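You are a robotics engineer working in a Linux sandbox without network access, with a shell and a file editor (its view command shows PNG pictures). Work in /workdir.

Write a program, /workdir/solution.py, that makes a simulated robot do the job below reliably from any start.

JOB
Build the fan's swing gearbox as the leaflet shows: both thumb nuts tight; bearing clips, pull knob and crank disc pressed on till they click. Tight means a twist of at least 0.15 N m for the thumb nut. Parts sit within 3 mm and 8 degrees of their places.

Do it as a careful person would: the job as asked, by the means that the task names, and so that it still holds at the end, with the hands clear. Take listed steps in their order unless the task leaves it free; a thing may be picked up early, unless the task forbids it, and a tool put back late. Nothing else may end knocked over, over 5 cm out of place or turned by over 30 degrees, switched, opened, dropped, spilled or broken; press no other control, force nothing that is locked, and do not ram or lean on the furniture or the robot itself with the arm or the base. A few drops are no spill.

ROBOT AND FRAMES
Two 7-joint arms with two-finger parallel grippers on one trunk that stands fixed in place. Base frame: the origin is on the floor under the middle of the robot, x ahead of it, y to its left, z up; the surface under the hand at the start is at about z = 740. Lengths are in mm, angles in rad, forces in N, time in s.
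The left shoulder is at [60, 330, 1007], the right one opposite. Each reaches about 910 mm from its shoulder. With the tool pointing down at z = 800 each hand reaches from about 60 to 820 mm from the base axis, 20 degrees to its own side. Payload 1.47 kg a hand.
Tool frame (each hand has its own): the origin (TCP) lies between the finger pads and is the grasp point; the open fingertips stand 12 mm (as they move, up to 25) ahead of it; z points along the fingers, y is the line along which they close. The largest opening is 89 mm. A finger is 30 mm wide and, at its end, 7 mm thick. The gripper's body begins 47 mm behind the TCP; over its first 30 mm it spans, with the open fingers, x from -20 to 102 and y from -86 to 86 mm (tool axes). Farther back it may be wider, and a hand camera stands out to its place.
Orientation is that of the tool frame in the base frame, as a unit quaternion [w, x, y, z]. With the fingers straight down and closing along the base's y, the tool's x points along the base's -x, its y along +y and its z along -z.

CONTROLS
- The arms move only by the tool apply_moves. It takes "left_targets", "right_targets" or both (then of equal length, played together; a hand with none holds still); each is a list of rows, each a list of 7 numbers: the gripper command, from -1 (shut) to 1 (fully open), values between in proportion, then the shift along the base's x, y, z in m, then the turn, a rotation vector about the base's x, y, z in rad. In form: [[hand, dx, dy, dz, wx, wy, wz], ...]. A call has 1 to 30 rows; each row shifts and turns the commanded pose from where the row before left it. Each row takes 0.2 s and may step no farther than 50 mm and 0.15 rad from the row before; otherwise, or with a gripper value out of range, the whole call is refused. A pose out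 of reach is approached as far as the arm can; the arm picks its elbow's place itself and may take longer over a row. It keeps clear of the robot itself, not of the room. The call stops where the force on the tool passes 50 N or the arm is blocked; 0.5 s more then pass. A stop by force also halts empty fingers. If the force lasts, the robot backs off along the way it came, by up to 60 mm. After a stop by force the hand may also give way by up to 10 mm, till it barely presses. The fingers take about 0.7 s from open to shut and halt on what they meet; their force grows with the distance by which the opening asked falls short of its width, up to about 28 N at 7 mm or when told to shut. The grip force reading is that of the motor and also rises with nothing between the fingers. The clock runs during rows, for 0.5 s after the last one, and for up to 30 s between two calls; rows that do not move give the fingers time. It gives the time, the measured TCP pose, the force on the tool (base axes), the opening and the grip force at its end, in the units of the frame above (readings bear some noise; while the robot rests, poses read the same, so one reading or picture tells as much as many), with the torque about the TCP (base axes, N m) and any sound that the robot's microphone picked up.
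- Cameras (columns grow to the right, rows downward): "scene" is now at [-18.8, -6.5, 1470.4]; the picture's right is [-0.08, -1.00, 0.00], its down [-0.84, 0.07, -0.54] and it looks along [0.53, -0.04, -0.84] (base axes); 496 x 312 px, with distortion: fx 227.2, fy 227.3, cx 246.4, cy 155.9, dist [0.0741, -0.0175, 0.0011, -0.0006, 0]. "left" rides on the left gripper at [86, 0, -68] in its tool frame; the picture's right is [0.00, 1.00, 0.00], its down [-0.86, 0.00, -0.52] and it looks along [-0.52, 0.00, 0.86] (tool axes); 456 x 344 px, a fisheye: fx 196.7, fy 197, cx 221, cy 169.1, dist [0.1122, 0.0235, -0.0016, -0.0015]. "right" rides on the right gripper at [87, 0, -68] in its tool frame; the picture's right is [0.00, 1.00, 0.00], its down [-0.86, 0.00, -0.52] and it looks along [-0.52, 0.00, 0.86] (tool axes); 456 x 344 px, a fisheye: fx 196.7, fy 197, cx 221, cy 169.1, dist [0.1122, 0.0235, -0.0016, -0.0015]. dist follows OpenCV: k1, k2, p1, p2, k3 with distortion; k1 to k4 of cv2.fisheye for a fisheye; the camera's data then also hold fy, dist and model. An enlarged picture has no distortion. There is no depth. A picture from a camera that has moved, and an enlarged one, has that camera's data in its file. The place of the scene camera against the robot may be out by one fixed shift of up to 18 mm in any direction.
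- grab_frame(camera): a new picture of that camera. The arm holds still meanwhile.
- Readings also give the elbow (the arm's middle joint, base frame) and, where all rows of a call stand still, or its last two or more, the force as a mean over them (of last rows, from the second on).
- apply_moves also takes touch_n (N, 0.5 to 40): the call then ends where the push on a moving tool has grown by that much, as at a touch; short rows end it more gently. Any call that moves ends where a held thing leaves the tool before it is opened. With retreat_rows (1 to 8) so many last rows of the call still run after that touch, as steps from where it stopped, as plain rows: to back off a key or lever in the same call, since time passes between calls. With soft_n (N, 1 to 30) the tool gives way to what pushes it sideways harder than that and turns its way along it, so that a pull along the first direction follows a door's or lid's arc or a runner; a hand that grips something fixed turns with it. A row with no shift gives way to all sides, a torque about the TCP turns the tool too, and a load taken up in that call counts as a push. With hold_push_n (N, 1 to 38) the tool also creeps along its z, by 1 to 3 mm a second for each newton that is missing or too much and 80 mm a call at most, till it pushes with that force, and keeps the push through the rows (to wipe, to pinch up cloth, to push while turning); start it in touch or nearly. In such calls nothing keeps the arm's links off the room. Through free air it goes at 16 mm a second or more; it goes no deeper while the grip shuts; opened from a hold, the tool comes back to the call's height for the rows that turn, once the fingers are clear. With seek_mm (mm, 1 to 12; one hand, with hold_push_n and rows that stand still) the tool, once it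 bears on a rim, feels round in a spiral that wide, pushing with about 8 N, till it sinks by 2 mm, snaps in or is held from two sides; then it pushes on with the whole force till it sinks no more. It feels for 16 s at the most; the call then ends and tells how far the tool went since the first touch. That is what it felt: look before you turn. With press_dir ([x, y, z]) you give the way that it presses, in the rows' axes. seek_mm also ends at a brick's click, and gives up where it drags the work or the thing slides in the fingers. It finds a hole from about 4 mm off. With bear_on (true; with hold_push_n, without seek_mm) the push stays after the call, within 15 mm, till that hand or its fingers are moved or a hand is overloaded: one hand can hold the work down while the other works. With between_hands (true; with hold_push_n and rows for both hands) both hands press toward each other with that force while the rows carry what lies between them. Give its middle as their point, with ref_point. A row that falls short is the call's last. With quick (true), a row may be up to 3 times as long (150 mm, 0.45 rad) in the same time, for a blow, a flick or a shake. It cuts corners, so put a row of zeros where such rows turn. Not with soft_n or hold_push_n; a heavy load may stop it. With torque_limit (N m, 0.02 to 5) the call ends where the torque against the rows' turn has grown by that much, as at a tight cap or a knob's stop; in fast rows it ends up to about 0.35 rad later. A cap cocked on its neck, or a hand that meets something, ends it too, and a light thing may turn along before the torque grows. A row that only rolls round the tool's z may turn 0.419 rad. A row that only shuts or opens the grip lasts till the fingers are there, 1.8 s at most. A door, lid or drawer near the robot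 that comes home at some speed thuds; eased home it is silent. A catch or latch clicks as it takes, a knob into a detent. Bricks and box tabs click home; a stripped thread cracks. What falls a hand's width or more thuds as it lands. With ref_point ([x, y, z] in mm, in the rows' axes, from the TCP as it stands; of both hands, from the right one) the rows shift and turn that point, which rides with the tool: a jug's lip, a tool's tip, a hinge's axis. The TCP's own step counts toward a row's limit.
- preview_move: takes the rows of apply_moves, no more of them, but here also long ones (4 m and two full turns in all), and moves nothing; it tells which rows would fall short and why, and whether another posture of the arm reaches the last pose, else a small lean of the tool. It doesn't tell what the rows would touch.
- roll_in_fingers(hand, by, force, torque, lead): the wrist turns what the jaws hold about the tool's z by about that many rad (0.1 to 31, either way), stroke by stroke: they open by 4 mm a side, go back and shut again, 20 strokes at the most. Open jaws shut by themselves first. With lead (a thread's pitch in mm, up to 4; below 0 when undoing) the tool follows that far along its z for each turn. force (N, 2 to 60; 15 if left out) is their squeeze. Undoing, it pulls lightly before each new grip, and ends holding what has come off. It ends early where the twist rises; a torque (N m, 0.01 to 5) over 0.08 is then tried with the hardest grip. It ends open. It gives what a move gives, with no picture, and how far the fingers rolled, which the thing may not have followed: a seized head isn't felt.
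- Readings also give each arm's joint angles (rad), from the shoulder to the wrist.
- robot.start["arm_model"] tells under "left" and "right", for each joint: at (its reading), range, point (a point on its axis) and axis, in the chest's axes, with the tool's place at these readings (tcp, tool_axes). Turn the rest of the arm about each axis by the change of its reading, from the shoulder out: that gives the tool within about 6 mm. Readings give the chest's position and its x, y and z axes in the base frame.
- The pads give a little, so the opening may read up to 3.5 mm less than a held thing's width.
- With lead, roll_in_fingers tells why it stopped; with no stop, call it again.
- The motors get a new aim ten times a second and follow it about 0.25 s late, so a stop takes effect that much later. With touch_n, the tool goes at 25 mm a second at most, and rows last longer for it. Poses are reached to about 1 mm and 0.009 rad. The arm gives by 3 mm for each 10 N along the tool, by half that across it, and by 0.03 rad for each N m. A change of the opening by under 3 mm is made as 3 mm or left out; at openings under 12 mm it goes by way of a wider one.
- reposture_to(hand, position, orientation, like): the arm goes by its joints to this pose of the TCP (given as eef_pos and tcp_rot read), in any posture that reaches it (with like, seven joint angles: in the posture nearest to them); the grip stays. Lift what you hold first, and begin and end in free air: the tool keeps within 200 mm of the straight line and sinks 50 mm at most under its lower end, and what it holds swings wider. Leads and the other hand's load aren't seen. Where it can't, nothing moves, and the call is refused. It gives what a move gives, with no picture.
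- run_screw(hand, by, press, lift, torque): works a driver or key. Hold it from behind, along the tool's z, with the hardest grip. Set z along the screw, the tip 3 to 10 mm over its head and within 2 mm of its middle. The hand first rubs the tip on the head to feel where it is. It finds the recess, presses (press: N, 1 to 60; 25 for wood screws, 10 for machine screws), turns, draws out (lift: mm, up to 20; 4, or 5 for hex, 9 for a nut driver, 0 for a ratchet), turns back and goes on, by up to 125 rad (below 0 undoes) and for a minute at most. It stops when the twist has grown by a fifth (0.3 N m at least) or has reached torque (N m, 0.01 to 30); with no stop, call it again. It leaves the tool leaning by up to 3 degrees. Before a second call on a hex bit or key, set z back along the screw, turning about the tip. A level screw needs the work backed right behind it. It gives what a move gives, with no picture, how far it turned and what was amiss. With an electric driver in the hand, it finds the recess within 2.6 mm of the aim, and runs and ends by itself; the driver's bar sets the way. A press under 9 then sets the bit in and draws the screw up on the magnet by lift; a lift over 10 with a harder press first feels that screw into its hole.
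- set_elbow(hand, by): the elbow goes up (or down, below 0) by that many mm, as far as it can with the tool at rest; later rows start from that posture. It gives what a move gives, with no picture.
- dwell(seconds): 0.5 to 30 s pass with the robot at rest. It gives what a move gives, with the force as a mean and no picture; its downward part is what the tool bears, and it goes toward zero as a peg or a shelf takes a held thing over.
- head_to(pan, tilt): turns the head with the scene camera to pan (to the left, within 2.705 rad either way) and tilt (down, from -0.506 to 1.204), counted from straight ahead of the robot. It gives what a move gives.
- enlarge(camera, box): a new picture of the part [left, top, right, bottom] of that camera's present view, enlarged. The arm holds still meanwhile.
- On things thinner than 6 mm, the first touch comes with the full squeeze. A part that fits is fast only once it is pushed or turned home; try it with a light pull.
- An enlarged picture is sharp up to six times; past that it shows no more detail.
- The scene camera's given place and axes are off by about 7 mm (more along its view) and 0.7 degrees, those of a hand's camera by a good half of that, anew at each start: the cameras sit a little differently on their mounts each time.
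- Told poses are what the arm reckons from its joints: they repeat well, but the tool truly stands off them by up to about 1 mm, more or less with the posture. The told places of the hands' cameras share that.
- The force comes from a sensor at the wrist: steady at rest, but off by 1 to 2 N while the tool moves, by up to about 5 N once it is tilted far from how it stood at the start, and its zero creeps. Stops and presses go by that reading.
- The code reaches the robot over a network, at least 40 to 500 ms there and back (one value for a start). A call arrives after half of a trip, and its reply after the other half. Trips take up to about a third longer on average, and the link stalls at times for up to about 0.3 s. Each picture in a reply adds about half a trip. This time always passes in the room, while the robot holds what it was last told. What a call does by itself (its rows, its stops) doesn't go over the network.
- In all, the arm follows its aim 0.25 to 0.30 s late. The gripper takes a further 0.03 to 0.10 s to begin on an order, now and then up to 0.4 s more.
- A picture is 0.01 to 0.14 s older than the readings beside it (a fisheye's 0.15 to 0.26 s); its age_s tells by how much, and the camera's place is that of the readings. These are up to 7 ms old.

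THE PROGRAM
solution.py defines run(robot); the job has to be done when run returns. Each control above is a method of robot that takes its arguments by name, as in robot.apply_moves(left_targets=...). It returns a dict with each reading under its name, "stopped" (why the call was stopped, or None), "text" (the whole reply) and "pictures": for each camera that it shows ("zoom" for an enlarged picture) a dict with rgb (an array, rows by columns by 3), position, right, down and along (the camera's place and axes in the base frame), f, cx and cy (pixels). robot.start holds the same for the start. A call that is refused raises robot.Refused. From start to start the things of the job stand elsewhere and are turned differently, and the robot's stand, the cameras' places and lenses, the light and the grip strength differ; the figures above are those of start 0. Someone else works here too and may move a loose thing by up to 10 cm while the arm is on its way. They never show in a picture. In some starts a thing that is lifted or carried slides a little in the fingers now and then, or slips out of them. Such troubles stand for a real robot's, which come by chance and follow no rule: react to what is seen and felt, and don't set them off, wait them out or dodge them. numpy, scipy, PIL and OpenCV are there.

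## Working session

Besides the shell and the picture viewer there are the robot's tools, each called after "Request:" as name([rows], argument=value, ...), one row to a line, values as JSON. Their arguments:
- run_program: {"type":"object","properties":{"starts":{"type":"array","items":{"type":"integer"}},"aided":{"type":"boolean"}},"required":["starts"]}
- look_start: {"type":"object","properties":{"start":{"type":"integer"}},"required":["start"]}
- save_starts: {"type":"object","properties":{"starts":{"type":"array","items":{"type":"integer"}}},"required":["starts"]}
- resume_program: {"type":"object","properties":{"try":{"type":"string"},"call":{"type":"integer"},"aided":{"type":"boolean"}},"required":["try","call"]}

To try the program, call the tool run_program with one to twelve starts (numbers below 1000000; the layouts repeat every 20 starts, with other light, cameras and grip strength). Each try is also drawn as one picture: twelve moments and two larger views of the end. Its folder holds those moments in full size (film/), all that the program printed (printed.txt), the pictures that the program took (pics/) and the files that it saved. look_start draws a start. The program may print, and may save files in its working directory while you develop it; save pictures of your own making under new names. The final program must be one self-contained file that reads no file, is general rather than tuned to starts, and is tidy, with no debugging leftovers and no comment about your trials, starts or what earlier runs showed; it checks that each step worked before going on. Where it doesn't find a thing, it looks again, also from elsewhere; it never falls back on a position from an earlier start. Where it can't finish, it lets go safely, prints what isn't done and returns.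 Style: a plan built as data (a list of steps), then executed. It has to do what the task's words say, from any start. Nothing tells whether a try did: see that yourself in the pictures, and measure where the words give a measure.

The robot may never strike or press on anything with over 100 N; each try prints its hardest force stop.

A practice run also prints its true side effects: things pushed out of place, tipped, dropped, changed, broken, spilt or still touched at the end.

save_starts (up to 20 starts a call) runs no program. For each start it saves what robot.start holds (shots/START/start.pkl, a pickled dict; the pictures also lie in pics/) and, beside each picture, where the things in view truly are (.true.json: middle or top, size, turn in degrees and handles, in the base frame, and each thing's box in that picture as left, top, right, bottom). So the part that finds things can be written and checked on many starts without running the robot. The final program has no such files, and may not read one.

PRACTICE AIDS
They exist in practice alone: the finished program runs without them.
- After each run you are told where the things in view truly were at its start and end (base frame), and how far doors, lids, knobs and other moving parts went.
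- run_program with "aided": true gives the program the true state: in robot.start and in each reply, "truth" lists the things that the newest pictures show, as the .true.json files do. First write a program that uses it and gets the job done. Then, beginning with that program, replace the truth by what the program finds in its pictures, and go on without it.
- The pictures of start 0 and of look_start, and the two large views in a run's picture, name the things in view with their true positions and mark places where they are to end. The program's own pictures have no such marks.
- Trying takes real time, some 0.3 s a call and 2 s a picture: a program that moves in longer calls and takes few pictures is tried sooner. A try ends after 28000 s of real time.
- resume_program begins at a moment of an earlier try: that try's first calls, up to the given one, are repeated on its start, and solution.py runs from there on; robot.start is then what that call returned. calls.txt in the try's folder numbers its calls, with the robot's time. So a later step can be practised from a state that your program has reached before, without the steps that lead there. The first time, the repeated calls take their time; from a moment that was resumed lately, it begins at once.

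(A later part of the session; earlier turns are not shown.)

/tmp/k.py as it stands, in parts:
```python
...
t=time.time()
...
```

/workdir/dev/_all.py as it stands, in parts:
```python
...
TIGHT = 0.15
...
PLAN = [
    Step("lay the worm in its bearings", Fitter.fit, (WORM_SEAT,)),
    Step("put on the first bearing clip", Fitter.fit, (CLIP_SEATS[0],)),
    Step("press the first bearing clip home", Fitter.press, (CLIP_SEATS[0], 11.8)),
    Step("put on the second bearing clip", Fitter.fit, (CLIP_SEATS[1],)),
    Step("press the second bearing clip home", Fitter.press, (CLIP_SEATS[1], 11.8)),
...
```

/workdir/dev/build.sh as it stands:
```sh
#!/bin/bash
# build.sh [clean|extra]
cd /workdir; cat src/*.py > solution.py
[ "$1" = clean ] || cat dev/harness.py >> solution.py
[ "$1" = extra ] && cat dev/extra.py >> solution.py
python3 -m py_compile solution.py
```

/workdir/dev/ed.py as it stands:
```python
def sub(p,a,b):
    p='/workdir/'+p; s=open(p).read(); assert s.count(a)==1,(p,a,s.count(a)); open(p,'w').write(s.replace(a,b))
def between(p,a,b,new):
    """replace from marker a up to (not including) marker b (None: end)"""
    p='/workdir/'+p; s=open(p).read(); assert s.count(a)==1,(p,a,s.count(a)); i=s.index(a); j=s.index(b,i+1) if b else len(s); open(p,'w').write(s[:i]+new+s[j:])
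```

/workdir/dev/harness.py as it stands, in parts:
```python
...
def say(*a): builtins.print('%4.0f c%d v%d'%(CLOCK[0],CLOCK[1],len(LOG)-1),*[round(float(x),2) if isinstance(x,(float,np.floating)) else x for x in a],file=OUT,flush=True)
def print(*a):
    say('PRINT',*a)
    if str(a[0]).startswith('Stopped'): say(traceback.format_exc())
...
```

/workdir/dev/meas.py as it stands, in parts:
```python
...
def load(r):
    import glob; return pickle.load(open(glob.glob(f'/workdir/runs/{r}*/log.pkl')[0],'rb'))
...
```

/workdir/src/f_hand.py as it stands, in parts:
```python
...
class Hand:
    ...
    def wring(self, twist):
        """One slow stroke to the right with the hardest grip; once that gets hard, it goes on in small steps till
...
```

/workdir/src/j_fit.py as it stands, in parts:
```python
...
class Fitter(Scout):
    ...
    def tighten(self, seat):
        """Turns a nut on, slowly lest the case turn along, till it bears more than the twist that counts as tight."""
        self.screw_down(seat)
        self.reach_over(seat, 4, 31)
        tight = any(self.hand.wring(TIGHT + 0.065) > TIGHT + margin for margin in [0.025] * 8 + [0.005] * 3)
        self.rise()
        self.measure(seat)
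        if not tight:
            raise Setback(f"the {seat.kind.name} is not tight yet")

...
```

```bash
cd /workdir && cat dev/harness.py; cat dev/prints.sh dev/rng.sh dev/step.sh
```

```text
# ================================================================ development logging
import pickle,time,traceback,builtins,sys
OUT=open('out.txt','w'); LOG=[]; TRUTH={}; T0=time.time(); CLOCK=[0,0]
np.set_printoptions(precision=2,suppress=True,linewidth=200)
def say(*a): builtins.print('%4.0f c%d v%d'%(CLOCK[0],CLOCK[1],len(LOG)-1),*[round(float(x),2) if isinstance(x,(float,np.floating)) else x for x in a],file=OUT,flush=True)
def print(*a):
    say('PRINT',*a)
    if str(a[0]).startswith('Stopped'): say(traceback.format_exc())
class Spy:
    def __init__(s,r): s._r=r; s.start=r.start; s.Refused=r.Refused; s.last=None
    def __getattr__(s,n):
        def f(**k):
            if n in ('set_elbow','reposture_to'):
                h=[h for h in CREW.hands if h.side==k['hand']][0]; say(n,h.side,'aim',pd(h.aim),'is',pd(h.pose),h.joints,'q7 %.2f'%posture(h.side,h.aim)[1])
            if time.time()-T0>LIMIT: raise RuntimeError('dev time limit')
            r=getattr(s._r,n)(**k); s.last=r; CLOCK[0]=r.get('time_s',CLOCK[0]); CLOCK[1]+=1
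            for row in r['text'].splitlines():
                if row.startswith('heard'): say('HEARD',row)
            if r.get('stopped') and 'changed by as much' not in r['stopped']: say('STOPPED',n,r['stopped'][:150])
            if 'torque_limit' in k: say('TWIST',[(r[h+'_ft_torque'],r[h+'_ft_force'],r[h+'_opening'],r[h+'_gripper_force']) for h in ('left','right') if h+'_targets' in k],'before',CREW.hand.torque)
            if 'seek_mm' in k: say('SEEK',[x[:260] for x in r['text'].splitlines() if not x.startswith(('left','right','chest','head ','time'))][:3])
            if n=='roll_in_fingers': say('ROLL',k,[x for x in r['text'].splitlines() if not x.startswith(('left','right','chest','head ','time'))][:4],r[k['hand']+'_ft_torque'],r[k['hand']+'_eef_pos'],[x for x in r if 'roll' in x])
            return r
        return f
_look=Camera.look
def look(self,pose,point,size,screens=()):
    v=_look(self,pose,point,size,screens); r=self.robot.last; p=dict(r['pictures']['zoom']); p['rgb']=cv2.imencode('.jpg',p['rgb'][...,::-1],[1,96,cv2.IMWRITE_JPEG_SAMPLING_FACTOR,cv2.IMWRITE_JPEG_SAMPLING_FACTOR_444])[1]
    f=sys._getframe(1); tag=[]
    while f and len(tag)<2:
        if f.f_code.co_name not in ('look','views_of','w','wide_view'): tag.append(f.f_code.co_name)
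        f=f.f_back
    v.index=len(LOG); v.truth=r.get('truth') or []; h=[h for h in CREW.hands if h.side==self.name]
    LOG.append(dict(tag=tag[0],pic=p,hand=self.name,correction=self.correction,gains=self.gains,screens=[(t.kind.name,t.pose) for t in screens],truth=v.truth,P=np.array(point),size=size,fits=[],
        pose=h[0].pose if h else None,opening=h[0].opening if h else 0,load=(h[0].load.kind.name,h[0].load.pose) if h and h[0].load else None,fitted=[(t.kind.name,t.pose) for t in CREW.bench.fitted.values()] if CREW.bench else []))
    return v
Camera.look=look
def err(t,views):
    n='gear case' if t.kind.name=='gearbox' else t.kind.name; m=carry(t.pose,CASE.shape.middle) if n=='gear case' else t.middle
    T=[u for v in views for u in v.truth if n in u['name']]
    return np.round(min((m-u['centre'] for u in T),key=norm),1) if T else '?'
def desc(t,views):
    for v in views: LOG[v.index]['fits'].append((t.kind.name,t.pose))
    return '%s at %s lean %.0f yaw %.1f err %s ev %s'%(t.kind.name,np.round(t.middle,1),t.kind.lean(t.pose)/DEG,heading(t.pose[:3,1])/DEG-90,err(t,views),np.array(evidence(t,views)))
def hook(owner,name,after):
    f=owner[name] if isinstance(owner,dict) else getattr(owner,name)
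    def w(*a,**k):
        t=time.time(); r=f(*a,**k); after(r,time.time()-t,*a); return r
    if isinstance(owner,dict): owner[name]=w
    else: setattr(owner,name,w)
G=globals()
hook(G,'locate',lambda r,t,*a: r[1] and say('  locate',desc(r[1],a[1]),'merit %.1f'%r[0],'OK' if borne_out(r[1],a[1]) else 'no','%.1fs'%t))
hook(G,'track',lambda r,t,*a: say('  track',LOG[-1]['tag'],desc(r,a[1]),'moved',r.middle-a[0].middle))
hook(G,'level_fit',lambda r,t,*a: say('  level_fit',desc(r,[a[1]]),'%.1fs'%t))
hook(G,'loose_fit',lambda r,t,*a: say('  loose_fit',desc(r,[a[1]]),'%.1fs'%t))
hook(G,'hand_eye',lambda r,t,*a: say('hand_eye',r[0][:3,3],rotvec(r[0])*1e3,r[1][:3,3],r[2]))
hook(Scout,'survey',lambda r,t,s: say('SURVEY missing',[k.name for k in s.missing()],'board',s.bench.board.pose[:3,3],heading(s.bench.board.pose[:3,0])/DEG,'leaflet',s.bench.leaflet.pose[:3,3],heading(s.bench.leaflet.pose[:3,0])/DEG,'%.0fs'%t))
_init=Scout.__init__
def init(s,*a): 
    global CREW; CREW=s; _init(s,*a)
Scout.__init__=init
def pd(p): return '%s yaw %.0f tilt %.0f'%(np.round(p[:3,3],1),yaw_of(p)/DEG,tilt_of(p)/DEG)
def gd(g):
    if not g.hand: return 'none'
    return '%.2f %s w%.0f o%.0f pitch %.0f tip %s tool %s'%(g.cost,g.hand.side,g.width,g.opening,tilt_of(g.hold)/DEG,carry(g.hold,Z*tip_reach(g.width)).round(1),pd(g.part@g.hold))
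def incase(h):
    if not CREW.bench: return ''
    p=inverse(CREW.bench.gearbox.pose)@h.pose@(h.load.pose if h.load else shift(Z*tip_reach(h.opening)))
    return ('part %s low %.1f'%(np.round(Thing(h.load.kind,p).middle,1),Thing(h.load.kind,p).lowest)) if h.load else 'tips %s'%np.round(p[:3,3],1)
def rel(a,b,frame): return '%s pitch %.1f'%(np.round((b.middle-a.middle)@frame[:3,:3],1),rotvec(b.pose@inverse(a.pose))@frame[:3,1]/DEG)
hook(G,'choose_grasp',lambda r,t,*a: say(' grasp',a[2].kind.name,gd(r),'%.1fs'%t))
hook(G,'choose_goal',lambda r,t,*a: say(' goal',pd(r@inverse(a[1].load.pose)),'lean %.0f'%(a[1].load.kind.lean(r)/DEG),'%.1fs'%t))
hook(Hand,'feel_to',lambda r,t,h,goal,*a: say('  feel','TOUCH' if r else 'free',incase(h),'miss',np.round(h.pose[:3,3]-goal[:3,3],1),'F',h.force))
hook(Hand,'open_to',lambda r,t,h,o: abs(h.opening-o)>1 and say('  opening',h.opening,'asked',o,'N',h.robot.last.get(h.side+'_gripper_force')))
def _cl(seen,t,held,view,pads):
    LOG[view.index]['fits'].append((seen.kind.name,seen.pose))
    say('  load',rel(held,seen,pads),np.array(evidence(seen,[view])),'err',err(seen,[view]))
hook(G,'in_fingers',_cl)
_sits=Fitter.sits
def sits(s,thing,seat):
    r=_sits(s,thing,seat)
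    if getattr(s,'debug_measure',[0])[0] is thing:
        v=s.debug_measure[1]; home=Thing(seat.kind,s.bench.gearbox.pose@seat.pose(0)); desc(thing,v)
        say(' MEASURE',seat.kind.name,r,'miss',np.round((thing.middle-home.middle)@s.bench.gearbox.pose[:3,:3],1),'ang %.1f'%(seat.kind.misfit(thing.pose,home.pose)/DEG),'ev',np.array(evidence(thing,v)),'err',err(thing,v))
    return r
Fitter.sits=sits
_co=carry_out
def carry_out(f,step): say('STEP',step.words,'real %.0f cpu %.0f'%(time.time()-T0,time.process_time())); _co(f,step)
_follow=Hand.follow
def follow(h,path,**k):
    r=_follow(h,path,**k)
    if not k and norm(h.force)>7: say('  force',h.force,incase(h))
    return r
Hand.follow=follow
hook(Hand,'wring',lambda r,t,h,tw: say('  WRING',r,tw,h.joints[6],incase(h),h.debug_felt[0],np.array(h.debug_felt[1]),'after',h.torque,[x for x in h.robot.last if 'mean' in x]))
hook(Fitter,'rub',lambda r,t,s,seat: say('  RUBBED',incase(s.hand),s.hand.force))
import os,re
LIMIT=9000
say('cwd',os.getcwd())
def setup(robot): pass
_run=run
def run(robot):
    try: setup(robot); _run(Spy(robot))
    except Exception: say('CRASH',traceback.format_exc()); builtins.print('CRASH')
    finally:
        say('END real %.0f cpu %.0f'%(time.time()-T0,time.process_time())); pickle.dump(LOG,open('log.pkl','wb'))
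#!/bin/bash
for d in /workdir/runs/$1*; do echo "== ${d##*/}"; grep "PRINT\|CRASH\|reposture\|^END\| END" $d/out.txt | sed 's/  */ /g; s/PRINT //; s/Trying to //; s/Not done.*//' | cut -c1-${W:-140}; done
#!/bin/bash
# rng.sh run t0 t1 [grep -v pattern]
awk -v a=$2 -v b=$3 '$1>=a && $1<=b' /workdir/runs/${1/s/_start}/out.txt | grep -v "${4:-ZZZZ}" | sed 's/  */ /g; s/\[ /[/g; s/ c[0-9]* / /' | cut -c1-${W:-150}
#!/bin/bash
# step.sh 'glob' 'step words' 'regex'
for f in /workdir/runs/$1/out.txt; do echo "== $(echo $f | cut -d/ -f4)"; awk -v w="STEP $2" 'index($0,w){p=1;next} /STEP/{p=0} p' $f | grep -E "$3" | sed -E 's/ +/ /g; s/\[ /[/g; s/ c[0-9]+ / /' | cut -c1-${4:-130}; done
```

```bash
cd /workdir && python3 - <<'E'
exec(open('/workdir/dev/ed.py').read())
sub('src/j_fit.py','wring(TIGHT + 0.065)','wring(TIGHT + 0.03)')
E
cat > dev/extra.py <<'E'
def variant(robot): return int(re.findall(r'start(\d+)',os.getcwd())[-1])
def setup(robot):
    n=variant(robot); say('VARIANT',n)
    PLAN[:]=PLAN[13:18]
E
dev/build.sh extra
```

```text
(no output)
```

Request:
run_program(starts=[213,216,218], aided=true)

```text
start 213: the program ran to its end; ended at 1058 s after 411 calls; force stops 0; side effects: none; picture: runs/033_start213/film.png
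truly, at the start (base frame, mm): steel worm middle [577.0, 382.0, 753.0], turned 52.0 degrees; long steel axle middle [662.0, 259.0, 775.0], turned -90.0 degrees; long steel axle middle [662.0, 215.0, 775.0], turned -90.0 degrees; white worm wheel middle [448.0, 356.0, 756.0], turned -95.0 degrees; yellow double gear middle [517.0, -7.0, 760.0], turned 123.0 degrees; gear spacer middle [383.0, 191.0, 756.0], turned 114.0 degrees; large red gear middle [452.0, -145.0, 757.0], turned -90.0 degrees; clutch sleeve middle [694.0, -27.0, 752.0], turned -36.0 degrees; gear cover middle [577.0, -304.0, 761.0], turned 47.0 degrees; bearing clip middle [651.0, 344.0, 752.0], turned 74.0 degrees; bearing clip middle [600.0, 116.0, 752.0], turned -116.0 degrees; thumb nut middle [466.0, 75.0, 754.0], turned 65.0 degrees; thumb nut middle [726.0, -232.0, 754.0], turned -137.0 degrees; pull knob middle [354.0, -106.0, 755.0], turned 164.0 degrees; crank disc middle [505.0, -174.0, 757.0], turned -67.0 degrees; blue work board middle [552.0, 0.0, 750.0], turned -90.0 degrees
truly, at the end (base frame, mm): steel worm middle [577.0, 382.0, 753.0], turned 52.0 degrees; long steel axle middle [662.0, 259.0, 775.0], turned -90.0 degrees; long steel axle middle [662.0, 215.0, 775.0], turned -90.0 degrees; white worm wheel middle [448.0, 356.0, 756.0], turned -95.0 degrees; yellow double gear middle [517.0, -7.0, 760.0], turned 123.0 degrees; gear spacer middle [383.0, 191.0, 756.0], turned 114.0 degrees; large red gear middle [452.0, -145.0, 757.0], turned -90.0 degrees; clutch sleeve middle [694.0, -27.0, 752.0], turned -36.0 degrees; gear cover middle [585.0, 2.0, 776.0], turned -91.0 degrees; bearing clip middle [651.0, 344.0, 752.0], turned 74.0 degrees; bearing clip middle [600.0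, 116.0, 752.0], turned -116.0 degrees; thumb nut middle [585.0, 72.0, 795.0], turned -172.0 degrees; thumb nut middle [584.0, -70.0, 795.0], turned 161.0 degrees; pull knob middle [354.0, -106.0, 755.0], turned 164.0 degrees; crank disc middle [505.0, -174.0, 757.0], turned -67.0 degrees; white plug middle [643.0, 575.0, 746.0], turned 90.0 degrees

start 216: the program ran to its end; ended at 1049 s after 386 calls; force stops 0; side effects: none; picture: runs/033_start216/film.png
truly, at the start (base frame, mm): steel worm middle [658.0, -31.0, 753.0], turned -107.0 degrees; long steel axle middle [612.0, 309.0, 775.0], turned -90.0 degrees; long steel axle middle [612.0, 265.0, 775.0], turned -90.0 degrees; white worm wheel middle [490.0, 421.0, 756.0], turned -40.0 degrees; yellow double gear middle [356.0, 261.0, 760.0], turned -30.0 degrees; gear spacer middle [392.0, 89.0, 756.0], turned 102.0 degrees; large red gear middle [402.0, -95.0, 757.0], turned -90.0 degrees; clutch sleeve middle [459.0, -337.0, 752.0], turned 125.0 degrees; gear cover middle [556.0, -142.0, 761.0], turned 88.0 degrees; bearing clip middle [466.0, 298.0, 752.0], turned 17.0 degrees; thumb nut middle [450.0, 87.0, 754.0], turned 151.0 degrees; thumb nut middle [665.0, -154.0, 754.0], turned 146.0 degrees; pull knob middle [309.0, -105.0, 750.0], turned 147.0 degrees; crank disc middle [320.0, -290.0, 755.0], turned -48.0 degrees; blue work board middle [502.0, 50.0, 750.0], turned -90.0 degrees; gear case middle [537.0, 50.0, 774.0], turned -90.0 degrees
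truly, at the end (base frame, mm): steel worm middle [658.0, -31.0, 753.0], turned -107.0 degrees; long steel axle middle [612.0, 309.0, 775.0], turned -90.0 degrees; long steel axle middle [612.0, 265.0, 775.0], turned -90.0 degrees; white worm wheel middle [490.0, 421.0, 756.0], turned -40.0 degrees; yellow double gear middle [356.0, 261.0, 760.0], turned -30.0 degrees; gear spacer middle [392.0, 89.0, 756.0], turned 102.0 degrees; large red gear middle [402.0, -95.0, 757.0], turned -90.0 degrees; clutch sleeve middle [459.0, -337.0, 752.0], turned 124.0 degrees; gear cover middle [535.0, 50.0, 776.0], turned -89.0 degrees; bearing clip middle [466.0, 298.0, 752.0], turned 17.0 degrees; thumb nut middle [533.0, 121.0, 795.0], turned 165.0 degrees; thumb nut middle [536.0, -21.0, 795.0], turned -99.0 degrees; pull knob middle [309.0, -105.0, 750.0], turned 147.0 degrees; crank disc middle [320.0, -290.0, 755.0], turned -48.0 degrees; purple plug middle [593.0, 541.0, 746.0], turned 90.0 degrees; red plug middle [593.0, 583.0, 746.0], turned 90.0 degrees

start 218: the program ran to its end; ended at 971 s after 392 calls; force stops 0; side effects: none; picture: runs/033_start218/film.png
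truly, at the start (base frame, mm): steel worm middle [637.0, 303.0, 753.0], turned 13.0 degrees; long steel axle middle [612.0, 259.0, 775.0], turned -90.0 degrees; long steel axle middle [612.0, 215.0, 775.0], turned -90.0 degrees; white worm wheel middle [407.0, 350.0, 756.0], turned -67.0 degrees; yellow double gear middle [620.0, 26.0, 760.0], turned -68.0 degrees; gear spacer middle [334.0, 280.0, 756.0], turned -59.0 degrees; large red gear middle [402.0, -145.0, 757.0], turned -90.0 degrees; clutch sleeve middle [662.0, -274.0, 752.0], turned -39.0 degrees; gear cover middle [425.0, 3.0, 761.0], turned -109.0 degrees; bearing clip middle [528.0, 343.0, 752.0], turned -88.0 degrees; bearing clip middle [315.0, 243.0, 744.0], turned 33.0 degrees; thumb nut middle [637.0, -239.0, 754.0], turned 89.0 degrees; thumb nut middle [313.0, -236.0, 746.0], turned 45.0 degrees; pull knob middle [572.0, -275.0, 758.0], turned 1.0 degrees; crank disc middle [444.0, -356.0, 757.0], turned 164.0 degrees; gear case middle [537.0, 0.0, 774.0], turned -90.0 degrees
truly, at the end (base frame, mm): steel worm middle [637.0, 303.0, 753.0], turned 13.0 degrees; white worm wheel middle [407.0, 350.0, 756.0], turned -67.0 degrees; yellow double gear middle [620.0, 26.0, 760.0], turned -68.0 degrees; gear spacer middle [334.0, 280.0, 756.0], turned -59.0 degrees; large red gear middle [402.0, -145.0, 757.0], turned -90.0 degrees; clutch sleeve middle [662.0, -274.0, 752.0], turned -39.0 degrees; gear cover middle [536.0, -2.0, 776.0], turned 90.0 degrees; bearing clip middle [528.0, 343.0, 752.0], turned -88.0 degrees; bearing clip middle [315.0, 243.0, 744.0], turned 33.0 degrees; thumb nut middle [536.0, 69.0, 795.0], turned -143.0 degrees; thumb nut middle [536.0, -73.0, 795.0],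 turned 23.0 degrees; pull knob middle [572.0, -277.0, 758.0], turned -89.0 degrees; crank disc middle [444.0, -356.0, 757.0], turned 164.0 degrees; white plug middle [593.0, 575.0, 746.0], turned 90.0 degrees; red plug middle [593.0, 533.0, 746.0], turned 90.0 degrees; purple plug middle [593.0, 491.0, 746.0], turned 90.0 degrees
```

```bash
cd /workdir; dev/prints.sh 033; grep -h "WRING\|MEASURE" runs/033*/out.txt | sed -E 's/ +/ /g; s/\[ /[/g' | cut -c1-230
```

```text
== 033_start213
1058 c411 v104 END real 1495 cpu 116
== 033_start216
1048 c386 v106 END real 1297 cpu 118
== 033_start218
 971 c392 v104 END real 1281 cpu 128
 455 c205 v70 MEASURE gear cover True miss [-0.3 -0. 0.5] ang 0.0 ev [0.88 0.93 1191.38] err [-0.5 0.3 0.4]
 532 c246 v79 MEASURE thumb nut True miss [-0.2 0.3 6.7] ang 0.2 ev [0.8 0.63 299.77] err [0.4 -0.9 0.6]
 674 c264 v83 MEASURE thumb nut True miss [-0.2 0.1 -0.1] ang 2.1 ev [0.73 0.72 302.56] err [0.7 -0.6 -1.1]
 707 c279 v85 WRING 0.0 0.18 -0.48 tips [-71.4 0.1 44.6] 0.0 [0.] after [-0.04 0.02 0. ] ['left_mean force', 'right_mean force']
 728 c290 v85 WRING 0.1 0.18 -0.45 tips [-70.8 -0.2 44.5] 0.0 [0. 0.1 0.05 0.02 0.05 0.02 0.09] after [-0.05 0.01 0. ] []
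 739 c297 v85 WRING 0.19 0.18 0.4 tips [-70.9 -0.1 44.8] -0.01 [0. 0.17 0.19] after [0. 0.01 -0.01] []
 748 c304 v87 MEASURE thumb nut True miss [0.1 0.2 1.1] ang 0.6 ev [0.76 0.7 299.27] err [0.8 -1.3 1.3]
 818 c341 v96 MEASURE thumb nut True miss [0.4 -0.1 6.3] ang 0.9 ev [0.74 0.84 299.64] err [0.4 -0.8 0.5]
 960 c359 v100 MEASURE thumb nut True miss [0.2 -0.1 0.8] ang 1.0 ev [0.7 0.78 301.78] err [0.2 -0.6 0. ]
 990 c373 v102 WRING 0.0 0.18 0.54 tips [71.2 0.6 44.3] 0.0 [0.] after [-0.04 0.01 0. ] ['left_mean force', 'right_mean force']
1004 c378 v102 WRING 0.0 0.18 0.69 tips [70.9 0.2 44.3] -0.01 [0.] after [-0.03 -0.05 0. ] ['left_mean force', 'right_mean force']
1024 c390 v102 WRING 0.13 0.18 -0.11 tips [70.7 -0.3 44.6] -0.01 [0. 0.03 0.13 0.02 0.06 0.07 0.05 0.07] after [-0.02 0. -0.01] []
1042 c403 v102 WRING 0.18 0.18 -0.51 tips [70.8 0.1 44.9] 0.0 [0. 0.06 0.06 0.09 0.12 0.1 0.09 0.14 0.18] after [0. 0.02 0. ] []
1049 c408 v104 MEASURE thumb nut True miss [0.1 0.1 0.8] ang 0.4 ev [0.79 0.85 300.25] err [-0.4 -0.6 1. ]
 473 c204 v72 MEASURE gear cover True miss [0. 0. 0.1] ang 0.1 ev [0.91 0.94 1186.34] err [-0.6 0.2 -0.4]
 537 c240 v81 MEASURE thumb nut True miss [-0.4 0.7 7.3] ang 0.7 ev [0.79 0.8 299.37] err [0.8 0.1 2. ]
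 685 c258 v85 MEASURE thumb nut True miss [0. -0.3 0.7] ang 1.1 ev [0.67 0.8 300.21] err [0.9 0.1 -0.1]
 722 c275 v87 WRING 0.0 0.18 -0.52 tips [-71.3 -0.1 44.5] 0.02 [0.] after [0.05 0.02 0.02] ['left_mean force', 'right_mean force']
 746 c287 v87 WRING 0.12 0.18 -0.38 tips [-71. -0.5 44.2] 0.02 [0. 0.04 0.12 0.12 0.1 0.12 0.1 0.12] after [0.07 0.01 0.02] []
 766 c300 v87 WRING 0.18 0.18 0.45 tips [-71. 0.6 45.1] 0.02 [0. 0.16 0.08 0.15 0.16 0.15 0.17 0.15 0.18] after [0.04 0.02 0.02] []
 773 c305 v89 MEASURE thumb nut True miss [-0. -0.1 0.4] ang 0.6 ev [0.76 0.83 300.11] err [-0.4 0. 0.5]
 832 c336 v98 MEASURE thumb nut True miss [-0.3 -0.8 6.9] ang 0.4 ev [0.76 0.87 298.93] err [-0.5 0.3 1.3]
 977 c352 v102 MEASURE thumb nut True miss [0.3 -0.4 1.1] ang 0.9 ev [0.76 0.79 299.23] err [-0.7 0.1 0.7]
1010 c367 v104 WRING 0.0 0.18 0.56 tips [71. -0.3 44.6] -0.01 [0.] after [-0.07 0.09 -0.01] ['left_mean force', 'right_mean force']
1033 c378 v104 WRING 0.19 0.18 0.45 tips [71.1 -0.1 44.1] -0.01 [0. 0.09 0.15 0.11 0.15 0.14 0.19] after [-0.09 0.07 0. ] []
1040 c383 v106 MEASURE thumb nut True miss [-0.2 -0.2 0.1] ang 0.4 ev [0.79 0.85 298.59] err [-0.9 0.5 -0. ]
 435 c210 v70 MEASURE gear cover True miss [-0.2 0.1 0.3] ang 0.4 ev [0.87 0.92 1201.88] err [0.3 -0.2 -0.1]
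 486 c243 v79 MEASURE thumb nut True miss [0.3 -0.3 6. ] ang 1.0 ev [0.73 0.72 299.3 ] err [0.4 -0.8 0.1]
 629 c263 v83 MEASURE thumb nut True miss [0.2 -0. 1.3] ang 0.5 ev [0.79 0.78 300.26] err [-0.3 0.1 0.3]
 654 c277 v85 WRING 0.0 0.18 0.57 tips [-70.8 0.7 45. ] -0.01 [0.] after [-0.02 -0.01 -0.01] ['left_mean force', 'right_mean force']
 667 c282 v85 WRING 0.0 0.18 0.68 tips [-70.8 0.5 45.2] -0.02 [0.] after [-0.04 -0.01 -0.02] ['left_mean force', 'right_mean force']
 682 c289 v85 WRING 0.0 0.18 0.7 tips [-71. -0.1 44.5] -0.01 [0.] after [-0.01 -0.03 -0.01] ['left_mean force', 'right_mean force']
 700 c300 v85 WRING 0.18 0.18 -0.0 tips [-70.5 -0.3 44.3] -0.02 [0. 0.13 0.07 0.1 0.16 0.1 0.18] after [-0.02 -0.01 -0.01] []
 706 c305 v87 MEASURE thumb nut True miss [-0.2 0.1 0.7] ang 0.3 ev [0.77 0.76 299.41] err [0.5 0.5 1. ]
 769 c344 v96 MEASURE thumb nut True miss [-0.1 -0.4 6.8] ang 0.1 ev [0.75 0.82 299.25] err [-0.1 0.6 0.8]
 911 c360 v100 MEASURE thumb nut True miss [0.4 -0.2 1.1] ang 0.7 ev [0.75 0.75 301.55] err [0.3 -0.3 0.5]
 940 c375 v102 WRING 0.0 0.18 0.58 tips [70.9 -0.2 44.3] -0.01 [0.] after [-0.06 -0.01 -0.01] ['left_mean force', 'right_mean force']
 960 c386 v102 WRING 0.22 0.18 0.5 tips [71.2 0.1 44.8] 0.0 [0. 0.12 0.02 0. -0.01 0.11 0.22] after [-0.06 -0.05 -0.01] []
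 966 c391 v104 MEASURE thumb nut True miss [0.1 0.2 0.6] ang 0.1 ev [0.78 0.79 299.68] err [0.4 -0.1 0.8]
```

```bash
cd /workdir && ls runs | tail -8 && cat runs/033_start218/printed.txt | head -40; grep -n "wring" src/*.py
```

```text
032_start198
032_start200
032_start201
032_start203
032_start204
033_start213
033_start216
033_start218
src/f_hand.py:154:    def wring(self, twist):
src/j_fit.py:284:        tight = any(self.hand.wring(TIGHT + 0.03) > TIGHT + margin for margin in [0.025] * 8 + [0.005] * 3)
```

```bash
cd /workdir && sed -n 262,306p runs/033_start218/calls.txt | cut -c1-170; ls runs/033_start218; python3 - <<'E'
import pickle
L=pickle.load(open('/workdir/runs/033_start218/log.pkl','rb'))
for i in (83,84,85,86,87):
    print(i,L[i]['tag'],L[i]['hand'],[t for t in L[i]['truth'] if 'nut' in t['name'] or 'case' in t['name']])
E
```

```text
262 629.4 s apply_moves
263 629.5 s enlarge
264 631.3 s apply_moves
265 635.2 s apply_moves
266 636.2 s apply_moves
267 637.2 s apply_moves
268 637.3 s enlarge
269 640.0 s apply_moves
270 640.0 s enlarge
271 641.5 s apply_moves
272 643.1 s apply_moves
273 644.2 s apply_moves
274 645.4 s apply_moves
275 652.2 s apply_moves
276 653.5 s apply_moves
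277 654.3 s apply_moves
278 657.1 s apply_moves
279 658.4 s apply_moves
280 665.1 s apply_moves
281 666.3 s apply_moves
282 667.2 s apply_moves
283 670.0 s apply_moves
284 671.1 s apply_moves
285 672.1 s apply_moves
286 673.4 s apply_moves
287 680.0 s apply_moves
288 681.3 s apply_moves
289 682.1 s apply_moves
290 685.2 s apply_moves
291 686.4 s apply_moves
292 690.3 s apply_moves
293 691.8 s apply_moves
294 693.0 s apply_moves
295 694.2 s apply_moves
296 695.5 s apply_moves
297 696.8 s apply_moves
298 698.0 s apply_moves
299 699.3 s apply_moves
300 700.1 s apply_moves
301 701.4 s apply_moves
302 703.8 s apply_moves
303 703.9 s enlarge
304 706.2 s apply_moves
305 706.3 s enlarge
306 709.2 s apply_moves
calls.txt
film
film.png
log.pkl
out.txt
pics
printed.txt
solution.py
83 measure right [{'name': 'thumb nut', 'centre': [537.0, 71.0, 796.0], 'size': [22.0, 22.0, 13.0], 'yaw': 144.0, 'tilt': 0, 'foot_top_z': [790.0, 803.0]}, {'name': 'thumb nut', 'centre': [313.0, -236.0, 746.0], 'size': [22.0, 22.0, 13.0], 'yaw': 45.0, 'tilt': 0, 'foot_top_z': [740.0, 753.0]}, {'name': 'gear case', 'centre': [537.0, 0.0, 774.0], 'size': [160.0, 59.0, 53.0], 'yaw': -90.0, 'tilt': 0, 'foot_top_z': [748.0, 801.0]}]
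84 glance right [{'name': 'thumb nut', 'centre': [537.0, 71.0, 796.0], 'size': [22.0, 22.0, 13.0], 'yaw': 144.0, 'tilt': 0, 'foot_top_z': [790.0, 803.0]}, {'name': 'thumb nut', 'centre': [313.0, -236.0, 746.0], 'size': [22.0, 22.0, 13.0], 'yaw': 45.0, 'tilt': 0, 'foot_top_z': [740.0, 753.0]}, {'name': 'gear case', 'centre': [537.0, 0.0, 774.0], 'size': [160.0, 59.0, 53.0], 'yaw': -90.0, 'tilt': 0, 'foot_top_z': [748.0, 801.0]}]
85 glance right [{'name': 'thumb nut', 'centre': [537.0, 71.0, 796.0], 'size': [22.0, 22.0, 13.0], 'yaw': 144.0, 'tilt': 0, 'foot_top_z': [790.0, 803.0]}, {'name': 'thumb nut', 'centre': [313.0, -236.0, 746.0], 'size': [22.0, 22.0, 13.0], 'yaw': 45.0, 'tilt': 0, 'foot_top_z': [740.0, 753.0]}, {'name': 'gear case', 'centre': [537.0, 0.0, 774.0], 'size': [160.0, 59.0, 53.0], 'yaw': -90.0, 'tilt': 0, 'foot_top_z': [748.0, 801.0]}]
86 measure right [{'name': 'thumb nut', 'centre': [536.0, 71.0, 795.0], 'size': [22.0, 22.0, 13.0], 'yaw': -143.0, 'tilt': 0, 'foot_top_z': [789.0, 802.0]}, {'name': 'thumb nut', 'centre': [313.0, -236.0, 746.0], 'size': [22.0, 22.0, 13.0], 'yaw': 45.0, 'tilt': 0, 'foot_top_z': [740.0, 753.0]}, {'name': 'gear case', 'centre': [537.0, 0.0, 774.0], 'size': [160.0, 59.0, 53.0], 'yaw': -90.0, 'tilt': 0, 'foot_top_z': [748.0, 801.0]}]
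87 measure right [{'name': 'thumb nut', 'centre': [536.0, 71.0, 795.0], 'size': [22.0, 22.0, 13.0], 'yaw': -143.0, 'tilt': 0, 'foot_top_z': [789.0, 802.0]}, {'name': 'thumb nut', 'centre': [313.0, -236.0, 746.0], 'size': [22.0, 22.0, 13.0], 'yaw': 45.0, 'tilt': 0, 'foot_top_z': [740.0, 753.0]}, {'name': 'gear case', 'centre': [537.0, 0.0, 774.0], 'size': [160.0, 59.0, 53.0], 'yaw': -90.0, 'tilt': 0, 'foot_top_z': [748.0, 801.0]}]
```

```bash
cd /workdir && cp solution.py /tmp/sol033.py && cat > solution.py <<'E'
import numpy as np
OUT=open('out.txt','w')
def run(robot):
    def log(tag,r):
        T=r.get('truth') or []
        nut=[(t['yaw'],t['centre']) for t in T if 'nut' in t['name'] and t['centre'][2]>780]
        case=[(t['yaw'],t['centre']) for t in T if 'case' in t['name']]
        print(tag,round(r['time_s'],1),'q7 %.3f'%r['right_joint angles'][6],'T',r['right_ft_torque'],'F',r['right_ft_force'],'o',r['right_opening'],r['right_gripper_force'],nut,case,r['stopped'] and r['stopped'][:40],list(r.get('pictures',{})),file=OUT,flush=True)
    def rows(g,w,n=1,still=0,**k):
        return robot.apply_moves(right_targets=[[g,0,0,0,0,0,w]]*n+[[g,0,0,0,0,0,0]]*still,**k)
    op=2*31/89-1
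    log('start',robot.start)
    for stroke in range(4):
        back=-robot.start['right_joint angles'][6] if 0 else None
        r=rows(op,0,2)
        back=-r['right_joint angles'][6]+0.75
        n=int(abs(back)/0.14)+1
        log('back',rows(op,back/n,n,2))
        log('shut',rows(-1,0,2))
        r=rows(-1,-0.05,30,torque_limit=0.108); log('stroke',r)
        if r['stopped']:
            for i in range(14):
                log(' step',rows(-1,-0.025,1,2))
                if i%3==2: log('  dwell',robot.dwell(seconds=0.5))
        log('open',rows(op,0,2))
        log('pic',robot.grab_frame(camera='right'))
E
```

```text
(no output)
```

Request:
resume_program(try="033_start218", call=289, aided=true)

```text
start 218: the program crashed; ended at 712 s after 24 calls; force stops 0; side effects: none; picture: runs/034_start218/film.png
truly, at the start (base frame, mm): steel worm middle [637.0, 303.0, 753.0], turned 13.0 degrees; long steel axle middle [612.0, 259.0, 775.0], turned -90.0 degrees; long steel axle middle [612.0, 215.0, 775.0], turned -90.0 degrees; white worm wheel middle [407.0, 350.0, 756.0], turned -67.0 degrees; yellow double gear middle [620.0, 26.0, 760.0], turned -68.0 degrees; gear spacer middle [334.0, 280.0, 756.0], turned -59.0 degrees; large red gear middle [402.0, -145.0, 757.0], turned -90.0 degrees; clutch sleeve middle [662.0, -274.0, 752.0], turned -39.0 degrees; gear cover middle [425.0, 3.0, 761.0], turned -109.0 degrees; bearing clip middle [528.0, 343.0, 752.0], turned -88.0 degrees; bearing clip middle [315.0, 243.0, 744.0], turned 33.0 degrees; thumb nut middle [637.0, -239.0, 754.0], turned 89.0 degrees; thumb nut middle [313.0, -236.0, 746.0], turned 45.0 degrees; pull knob middle [572.0, -275.0, 758.0], turned 1.0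 degrees; crank disc middle [444.0, -356.0, 757.0], turned 164.0 degrees; gear case middle [537.0, 0.0, 774.0], turned -90.0 degrees
truly, at the end (base frame, mm): steel worm middle [637.0, 303.0, 753.0], turned 13.0 degrees; long steel axle middle [612.0, 259.0, 775.0], turned -90.0 degrees; short brass axle middle [612.0, 171.0, 765.0], turned -90.0 degrees; long steel axle middle [612.0, 215.0, 775.0], turned -90.0 degrees; white worm wheel middle [407.0, 350.0, 756.0], turned -67.0 degrees; yellow double gear middle [620.0, 26.0, 760.0], turned -68.0 degrees; gear spacer middle [334.0, 280.0, 756.0], turned -59.0 degrees; large red gear middle [402.0, -145.0, 757.0], turned -90.0 degrees; clutch sleeve middle [662.0, -274.0, 752.0], turned -39.0 degrees; gear cover middle [537.0, 1.0, 776.0], turned 90.0 degrees; bearing clip middle [528.0, 343.0, 752.0], turned -88.0 degrees; bearing clip middle [315.0, 243.0, 744.0], turned 33.0 degrees; thumb nut middle [536.0, 71.0, 795.0], turned -147.0 degrees; thumb nut middle [313.0, -236.0, 746.0], turned 45.0 degrees; pull knob middle [572.0, -277.0, 758.0], turned -89.0 degrees; crank disc middle [444.0, -356.0, 757.0], turned 164.0 degrees
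Traceback (most recent call last):
  File "solution.py", line 26, in run
    log('pic',robot.grab_frame(camera='right'))
    ~~~^^^^^^^^^^^^^^^^^^^^^^^^^^^^^^^^^^^^^^^^
  File "solution.py", line 8, in log
    print(tag,round(r['time_s'],1),'q7 %.3f'%r['right_joint angles'][6],'T',r['right_ft_torque'],'F',r['right_ft_force'],'o',r['right_opening'],r['right_gripper_force'],nut,case,r['stopped'] and r['stopped'][:40],list(r.get('pictures',{})),file=OUT,flush=True)
                    ~^^^^^^^^^^
KeyError: 'time_s'
```

```bash
cd /workdir && cut -c1-200 runs/034_start218/out.txt
```

```text
start 682.1 q7 0.702 T [-0.01, -0.03, -0.01] F [-0.2, 0.1, -0.2] o 30.4 0.0 [(-104.0, [536.0, 71.0, 796.0])] [(-90.0, [537.0, 0.0, 774.0])] None []
back 684.4 q7 0.661 T [-0.01, -0.01, -0.01] F [-0.1, 0.1, -0.1] o 30.4 0.1 [(-104.0, [536.0, 71.0, 796.0])] [(-90.0, [537.0, 0.0, 774.0])] None []
shut 685.7 q7 0.663 T [-0.01, -0.01, -0.02] F [-0.1, 0.0, 0.0] o 21.7 28.1 [(-104.0, [536.0, 71.0, 796.0])] [(-90.0, [537.0, 0.0, 774.0])] None []
stroke 689.0 q7 1.150 T [-0.13, -0.03, -0.02] F [0.2, 1.0, -0.2] o 21.7 28.5 [(-134.0, [536.0, 71.0, 795.0])] [(-90.0, [537.0, 0.0, 774.0])] stopped in row 12 (right hand): the torq []
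 step 690.2 q7 1.171 T [0.1, -0.01, 0.02] F [-0.1, 0.1, -0.2] o 21.7 28.3 [(-135.0, [536.0, 71.0, 795.0])] [(-90.0, [537.0, 0.0, 774.0])] None []
 step 691.5 q7 1.190 T [-0.11, -0.02, 0.06] F [-0.3, 0.1, 0.0] o 21.7 28.2 [(-136.0, [536.0, 71.0, 795.0])] [(-90.0, [537.0, 0.0, 774.0])] None []
 step 692.8 q7 1.213 T [0.07, 0.02, 0.01] F [-0.2, 0.0, 0.1] o 21.3 28.1 [(-137.0, [536.0, 71.0, 795.0])] [(-90.0, [537.0, 0.0, 774.0])] None []
  dwell 693.8 q7 1.213 T [0.01, 0.0, 0.08] F [0.5, 0.6, 0.0] o 21.3 27.9 [(-137.0, [536.0, 71.0, 795.0])] [(-90.0, [537.0, 0.0, 774.0])] None []
 step 695.1 q7 1.236 T [-0.07, -0.03, 0.11] F [0.1, 0.4, -0.1] o 21.3 28.1 [(-138.0, [536.0, 71.0, 795.0])] [(-90.0, [537.0, 0.0, 774.0])] None []
 step 696.3 q7 1.257 T [-0.08, -0.03, 0.12] F [0.1, 0.3, 0.0] o 21.3 27.8 [(-139.0, [536.0, 71.0, 795.0])] [(-90.0, [537.0, 0.0, 774.0])] None []
 step 697.6 q7 1.281 T [-0.08, -0.02, 0.15] F [0.2, 0.3, -0.1] o 21.3 28.0 [(-140.0, [536.0, 71.0, 795.0])] [(-90.0, [537.0, 0.0, 774.0])] None []
  dwell 698.6 q7 1.283 T [0.04, -0.03, 0.09] F [0.2, 0.3, -0.1] o 21.3 27.7 [(-140.0, [536.0, 71.0, 795.0])] [(-90.0, [537.0, 0.0, 774.0])] None []
 step 699.9 q7 1.304 T [0.0, 0.0, 0.09] F [-0.1, 0.2, -0.1] o 21.3 28.1 [(-141.0, [536.0, 71.0, 795.0])] [(-90.0, [537.0, 0.0, 774.0])] None []
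 step 701.1 q7 1.325 T [-0.12, -0.01, 0.14] F [-0.3, 0.4, 0.2] o 21.3 27.3 [(-141.0, [536.0, 71.0, 795.0])] [(-90.0, [537.0, 0.0, 774.0])] None []
 step 702.4 q7 1.349 T [-0.04, 0.0, 0.15] F [0.1, 0.5, 0.0] o 21.3 28.3 [(-142.0, [536.0, 71.0, 795.0])] [(-90.0, [537.0, 0.0, 774.0])] None []
  dwell 703.5 q7 1.349 T [-0.01, -0.01, 0.09] F [0.2, 0.3, -0.1] o 21.3 27.7 [(-142.0, [536.0, 71.0, 795.0])] [(-90.0, [537.0, 0.0, 774.0])] None []
 step 704.7 q7 1.370 T [-0.09, -0.02, 0.16] F [-0.5, 0.1, 0.3] o 21.3 27.5 [(-143.0, [536.0, 71.0, 795.0])] [(-90.0, [537.0, 0.0, 774.0])] None []
 step 706.0 q7 1.393 T [-0.02, -0.02, 0.16] F [0.0, 0.4, -0.1] o 21.3 28.2 [(-144.0, [536.0, 71.0, 795.0])] [(-90.0, [537.0, 0.0, 774.0])] None []
 step 707.2 q7 1.419 T [0.01, -0.04, 0.2] F [0.0, 0.3, -0.1] o 21.7 28.2 [(-145.0, [536.0, 71.0, 795.0])] [(-90.0, [537.0, 0.0, 774.0])] None []
  dwell 708.3 q7 1.421 T [-0.01, 0.0, 0.1] F [0.0, 0.3, -0.1] o 21.7 28.0 [(-145.0, [536.0, 71.0, 795.0])] [(-90.0, [537.0, 0.0, 774.0])] None []
 step 709.5 q7 1.440 T [-0.03, -0.03, 0.2] F [0.1, 0.3, -0.1] o 21.7 27.6 [(-146.0, [536.0, 71.0, 795.0])] [(-90.0, [537.0, 0.0, 774.0])] None []
 step 710.8 q7 1.464 T [0.0, -0.01, 0.19] F [-0.1, 0.1, -0.1] o 21.7 28.1 [(-147.0, [536.0, 71.0, 795.0])] [(-90.0, [537.0, 0.0, 774.0])] None []
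open 712.0 q7 1.470 T [-0.01, -0.02, -0.01] F [-0.1, 0.1, -0.2] o 30.4 0.0 [(-147.0, [536.0, 71.0, 795.0])] [(-90.0, [537.0, 0.0, 774.0])] None []
```

```bash
cd /workdir && cat > solution.py <<'E'
import numpy as np
OUT=open('out.txt','w')
def run(robot):
    def log(tag,r):
        T=r.get('truth') or []
        nut=[t['yaw'] for t in T if 'nut' in t['name'] and t['centre'][2]>780]
        case=[t['yaw'] for t in T if 'case' in t['name']]
        print(tag,round(r['time_s'],1),'q7 %.3f'%r['right_joint angles'][6],'T',r['right_ft_torque'],'o',r['right_opening'],nut,case,r['stopped'] and r['stopped'][:70],file=OUT,flush=True)
        return r
    def rows(g,w,n=1,still=0,**k):
        return robot.apply_moves(right_targets=[[g,0,0,0,0,0,w]]*n+[[g,0,0,0,0,0,0]]*still,**k)
    op=2*31/89-1
    log('start',robot.start)
    for tq in (0.1,0.13,0.15,0.17,0.2,0.2,0.22,0.24):
        log('roll %.2f'%tq,robot.roll_in_fingers(hand='right',by=1.5,force=20,torque=tq,lead=1.0))
        log('  after',rows(op,0,2))
    for stroke in range(1):
        r=rows(op,0,2)
        back=r['right_joint angles'][6]+0.75
        n=int(abs(back)/0.14)+1
        log('back',rows(op,back/n,n,2))
        log('shut',rows(-1,0,2))
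        for i in range(40):
            log(' step',rows(-1,-0.025,1,2))
        log('open',rows(op,0,2))
E
```

```text
(no output)
```

Request:
resume_program(try="033_start218", call=289, aided=true)

```text
start 218: the program ran to its end; ended at 840 s after 60 calls; force stops 0; side effects: none; picture: runs/035_start218/film.png
truly, at the start (base frame, mm): steel worm middle [637.0, 303.0, 753.0], turned 13.0 degrees; long steel axle middle [612.0, 259.0, 775.0], turned -90.0 degrees; long steel axle middle [612.0, 215.0, 775.0], turned -90.0 degrees; white worm wheel middle [407.0, 350.0, 756.0], turned -67.0 degrees; yellow double gear middle [620.0, 26.0, 760.0], turned -68.0 degrees; gear spacer middle [334.0, 280.0, 756.0], turned -59.0 degrees; large red gear middle [402.0, -145.0, 757.0], turned -90.0 degrees; clutch sleeve middle [662.0, -274.0, 752.0], turned -39.0 degrees; gear cover middle [425.0, 3.0, 761.0], turned -109.0 degrees; bearing clip middle [528.0, 343.0, 752.0], turned -88.0 degrees; bearing clip middle [315.0, 243.0, 744.0], turned 33.0 degrees; thumb nut middle [637.0, -239.0, 754.0], turned 89.0 degrees; thumb nut middle [313.0, -236.0, 746.0], turned 45.0 degrees; pull knob middle [572.0, -275.0, 758.0], turned 1.0 degrees; crank disc middle [444.0, -356.0, 757.0], turned 164.0 degrees; gear case middle [537.0, 0.0, 774.0], turned -90.0 degrees
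truly, at the end (base frame, mm): steel worm middle [637.0, 303.0, 753.0], turned 13.0 degrees; long steel axle middle [612.0, 259.0, 775.0], turned -90.0 degrees; short brass axle middle [612.0, 171.0, 765.0], turned -90.0 degrees; long steel axle middle [612.0, 215.0, 775.0], turned -90.0 degrees; white worm wheel middle [407.0, 350.0, 756.0], turned -67.0 degrees; yellow double gear middle [620.0, 26.0, 760.0], turned -68.0 degrees; gear spacer middle [334.0, 280.0, 756.0], turned -59.0 degrees; large red gear middle [402.0, -145.0, 757.0], turned -90.0 degrees; clutch sleeve middle [662.0, -274.0, 752.0], turned -39.0 degrees; gear cover middle [530.0, 0.0, 776.0], turned 84.0 degrees; bearing clip middle [528.0, 343.0, 752.0], turned -88.0 degrees; bearing clip middle [315.0, 243.0, 744.0], turned 33.0 degrees; thumb nut middle [537.0, 71.0, 795.0], turned -160.0 degrees; thumb nut middle [313.0, -236.0, 746.0], turned 45.0 degrees; pull knob middle [572.0, -277.0, 758.0], turned -89.0 degrees; crank disc middle [444.0, -356.0, 757.0], turned 164.0 degrees
```

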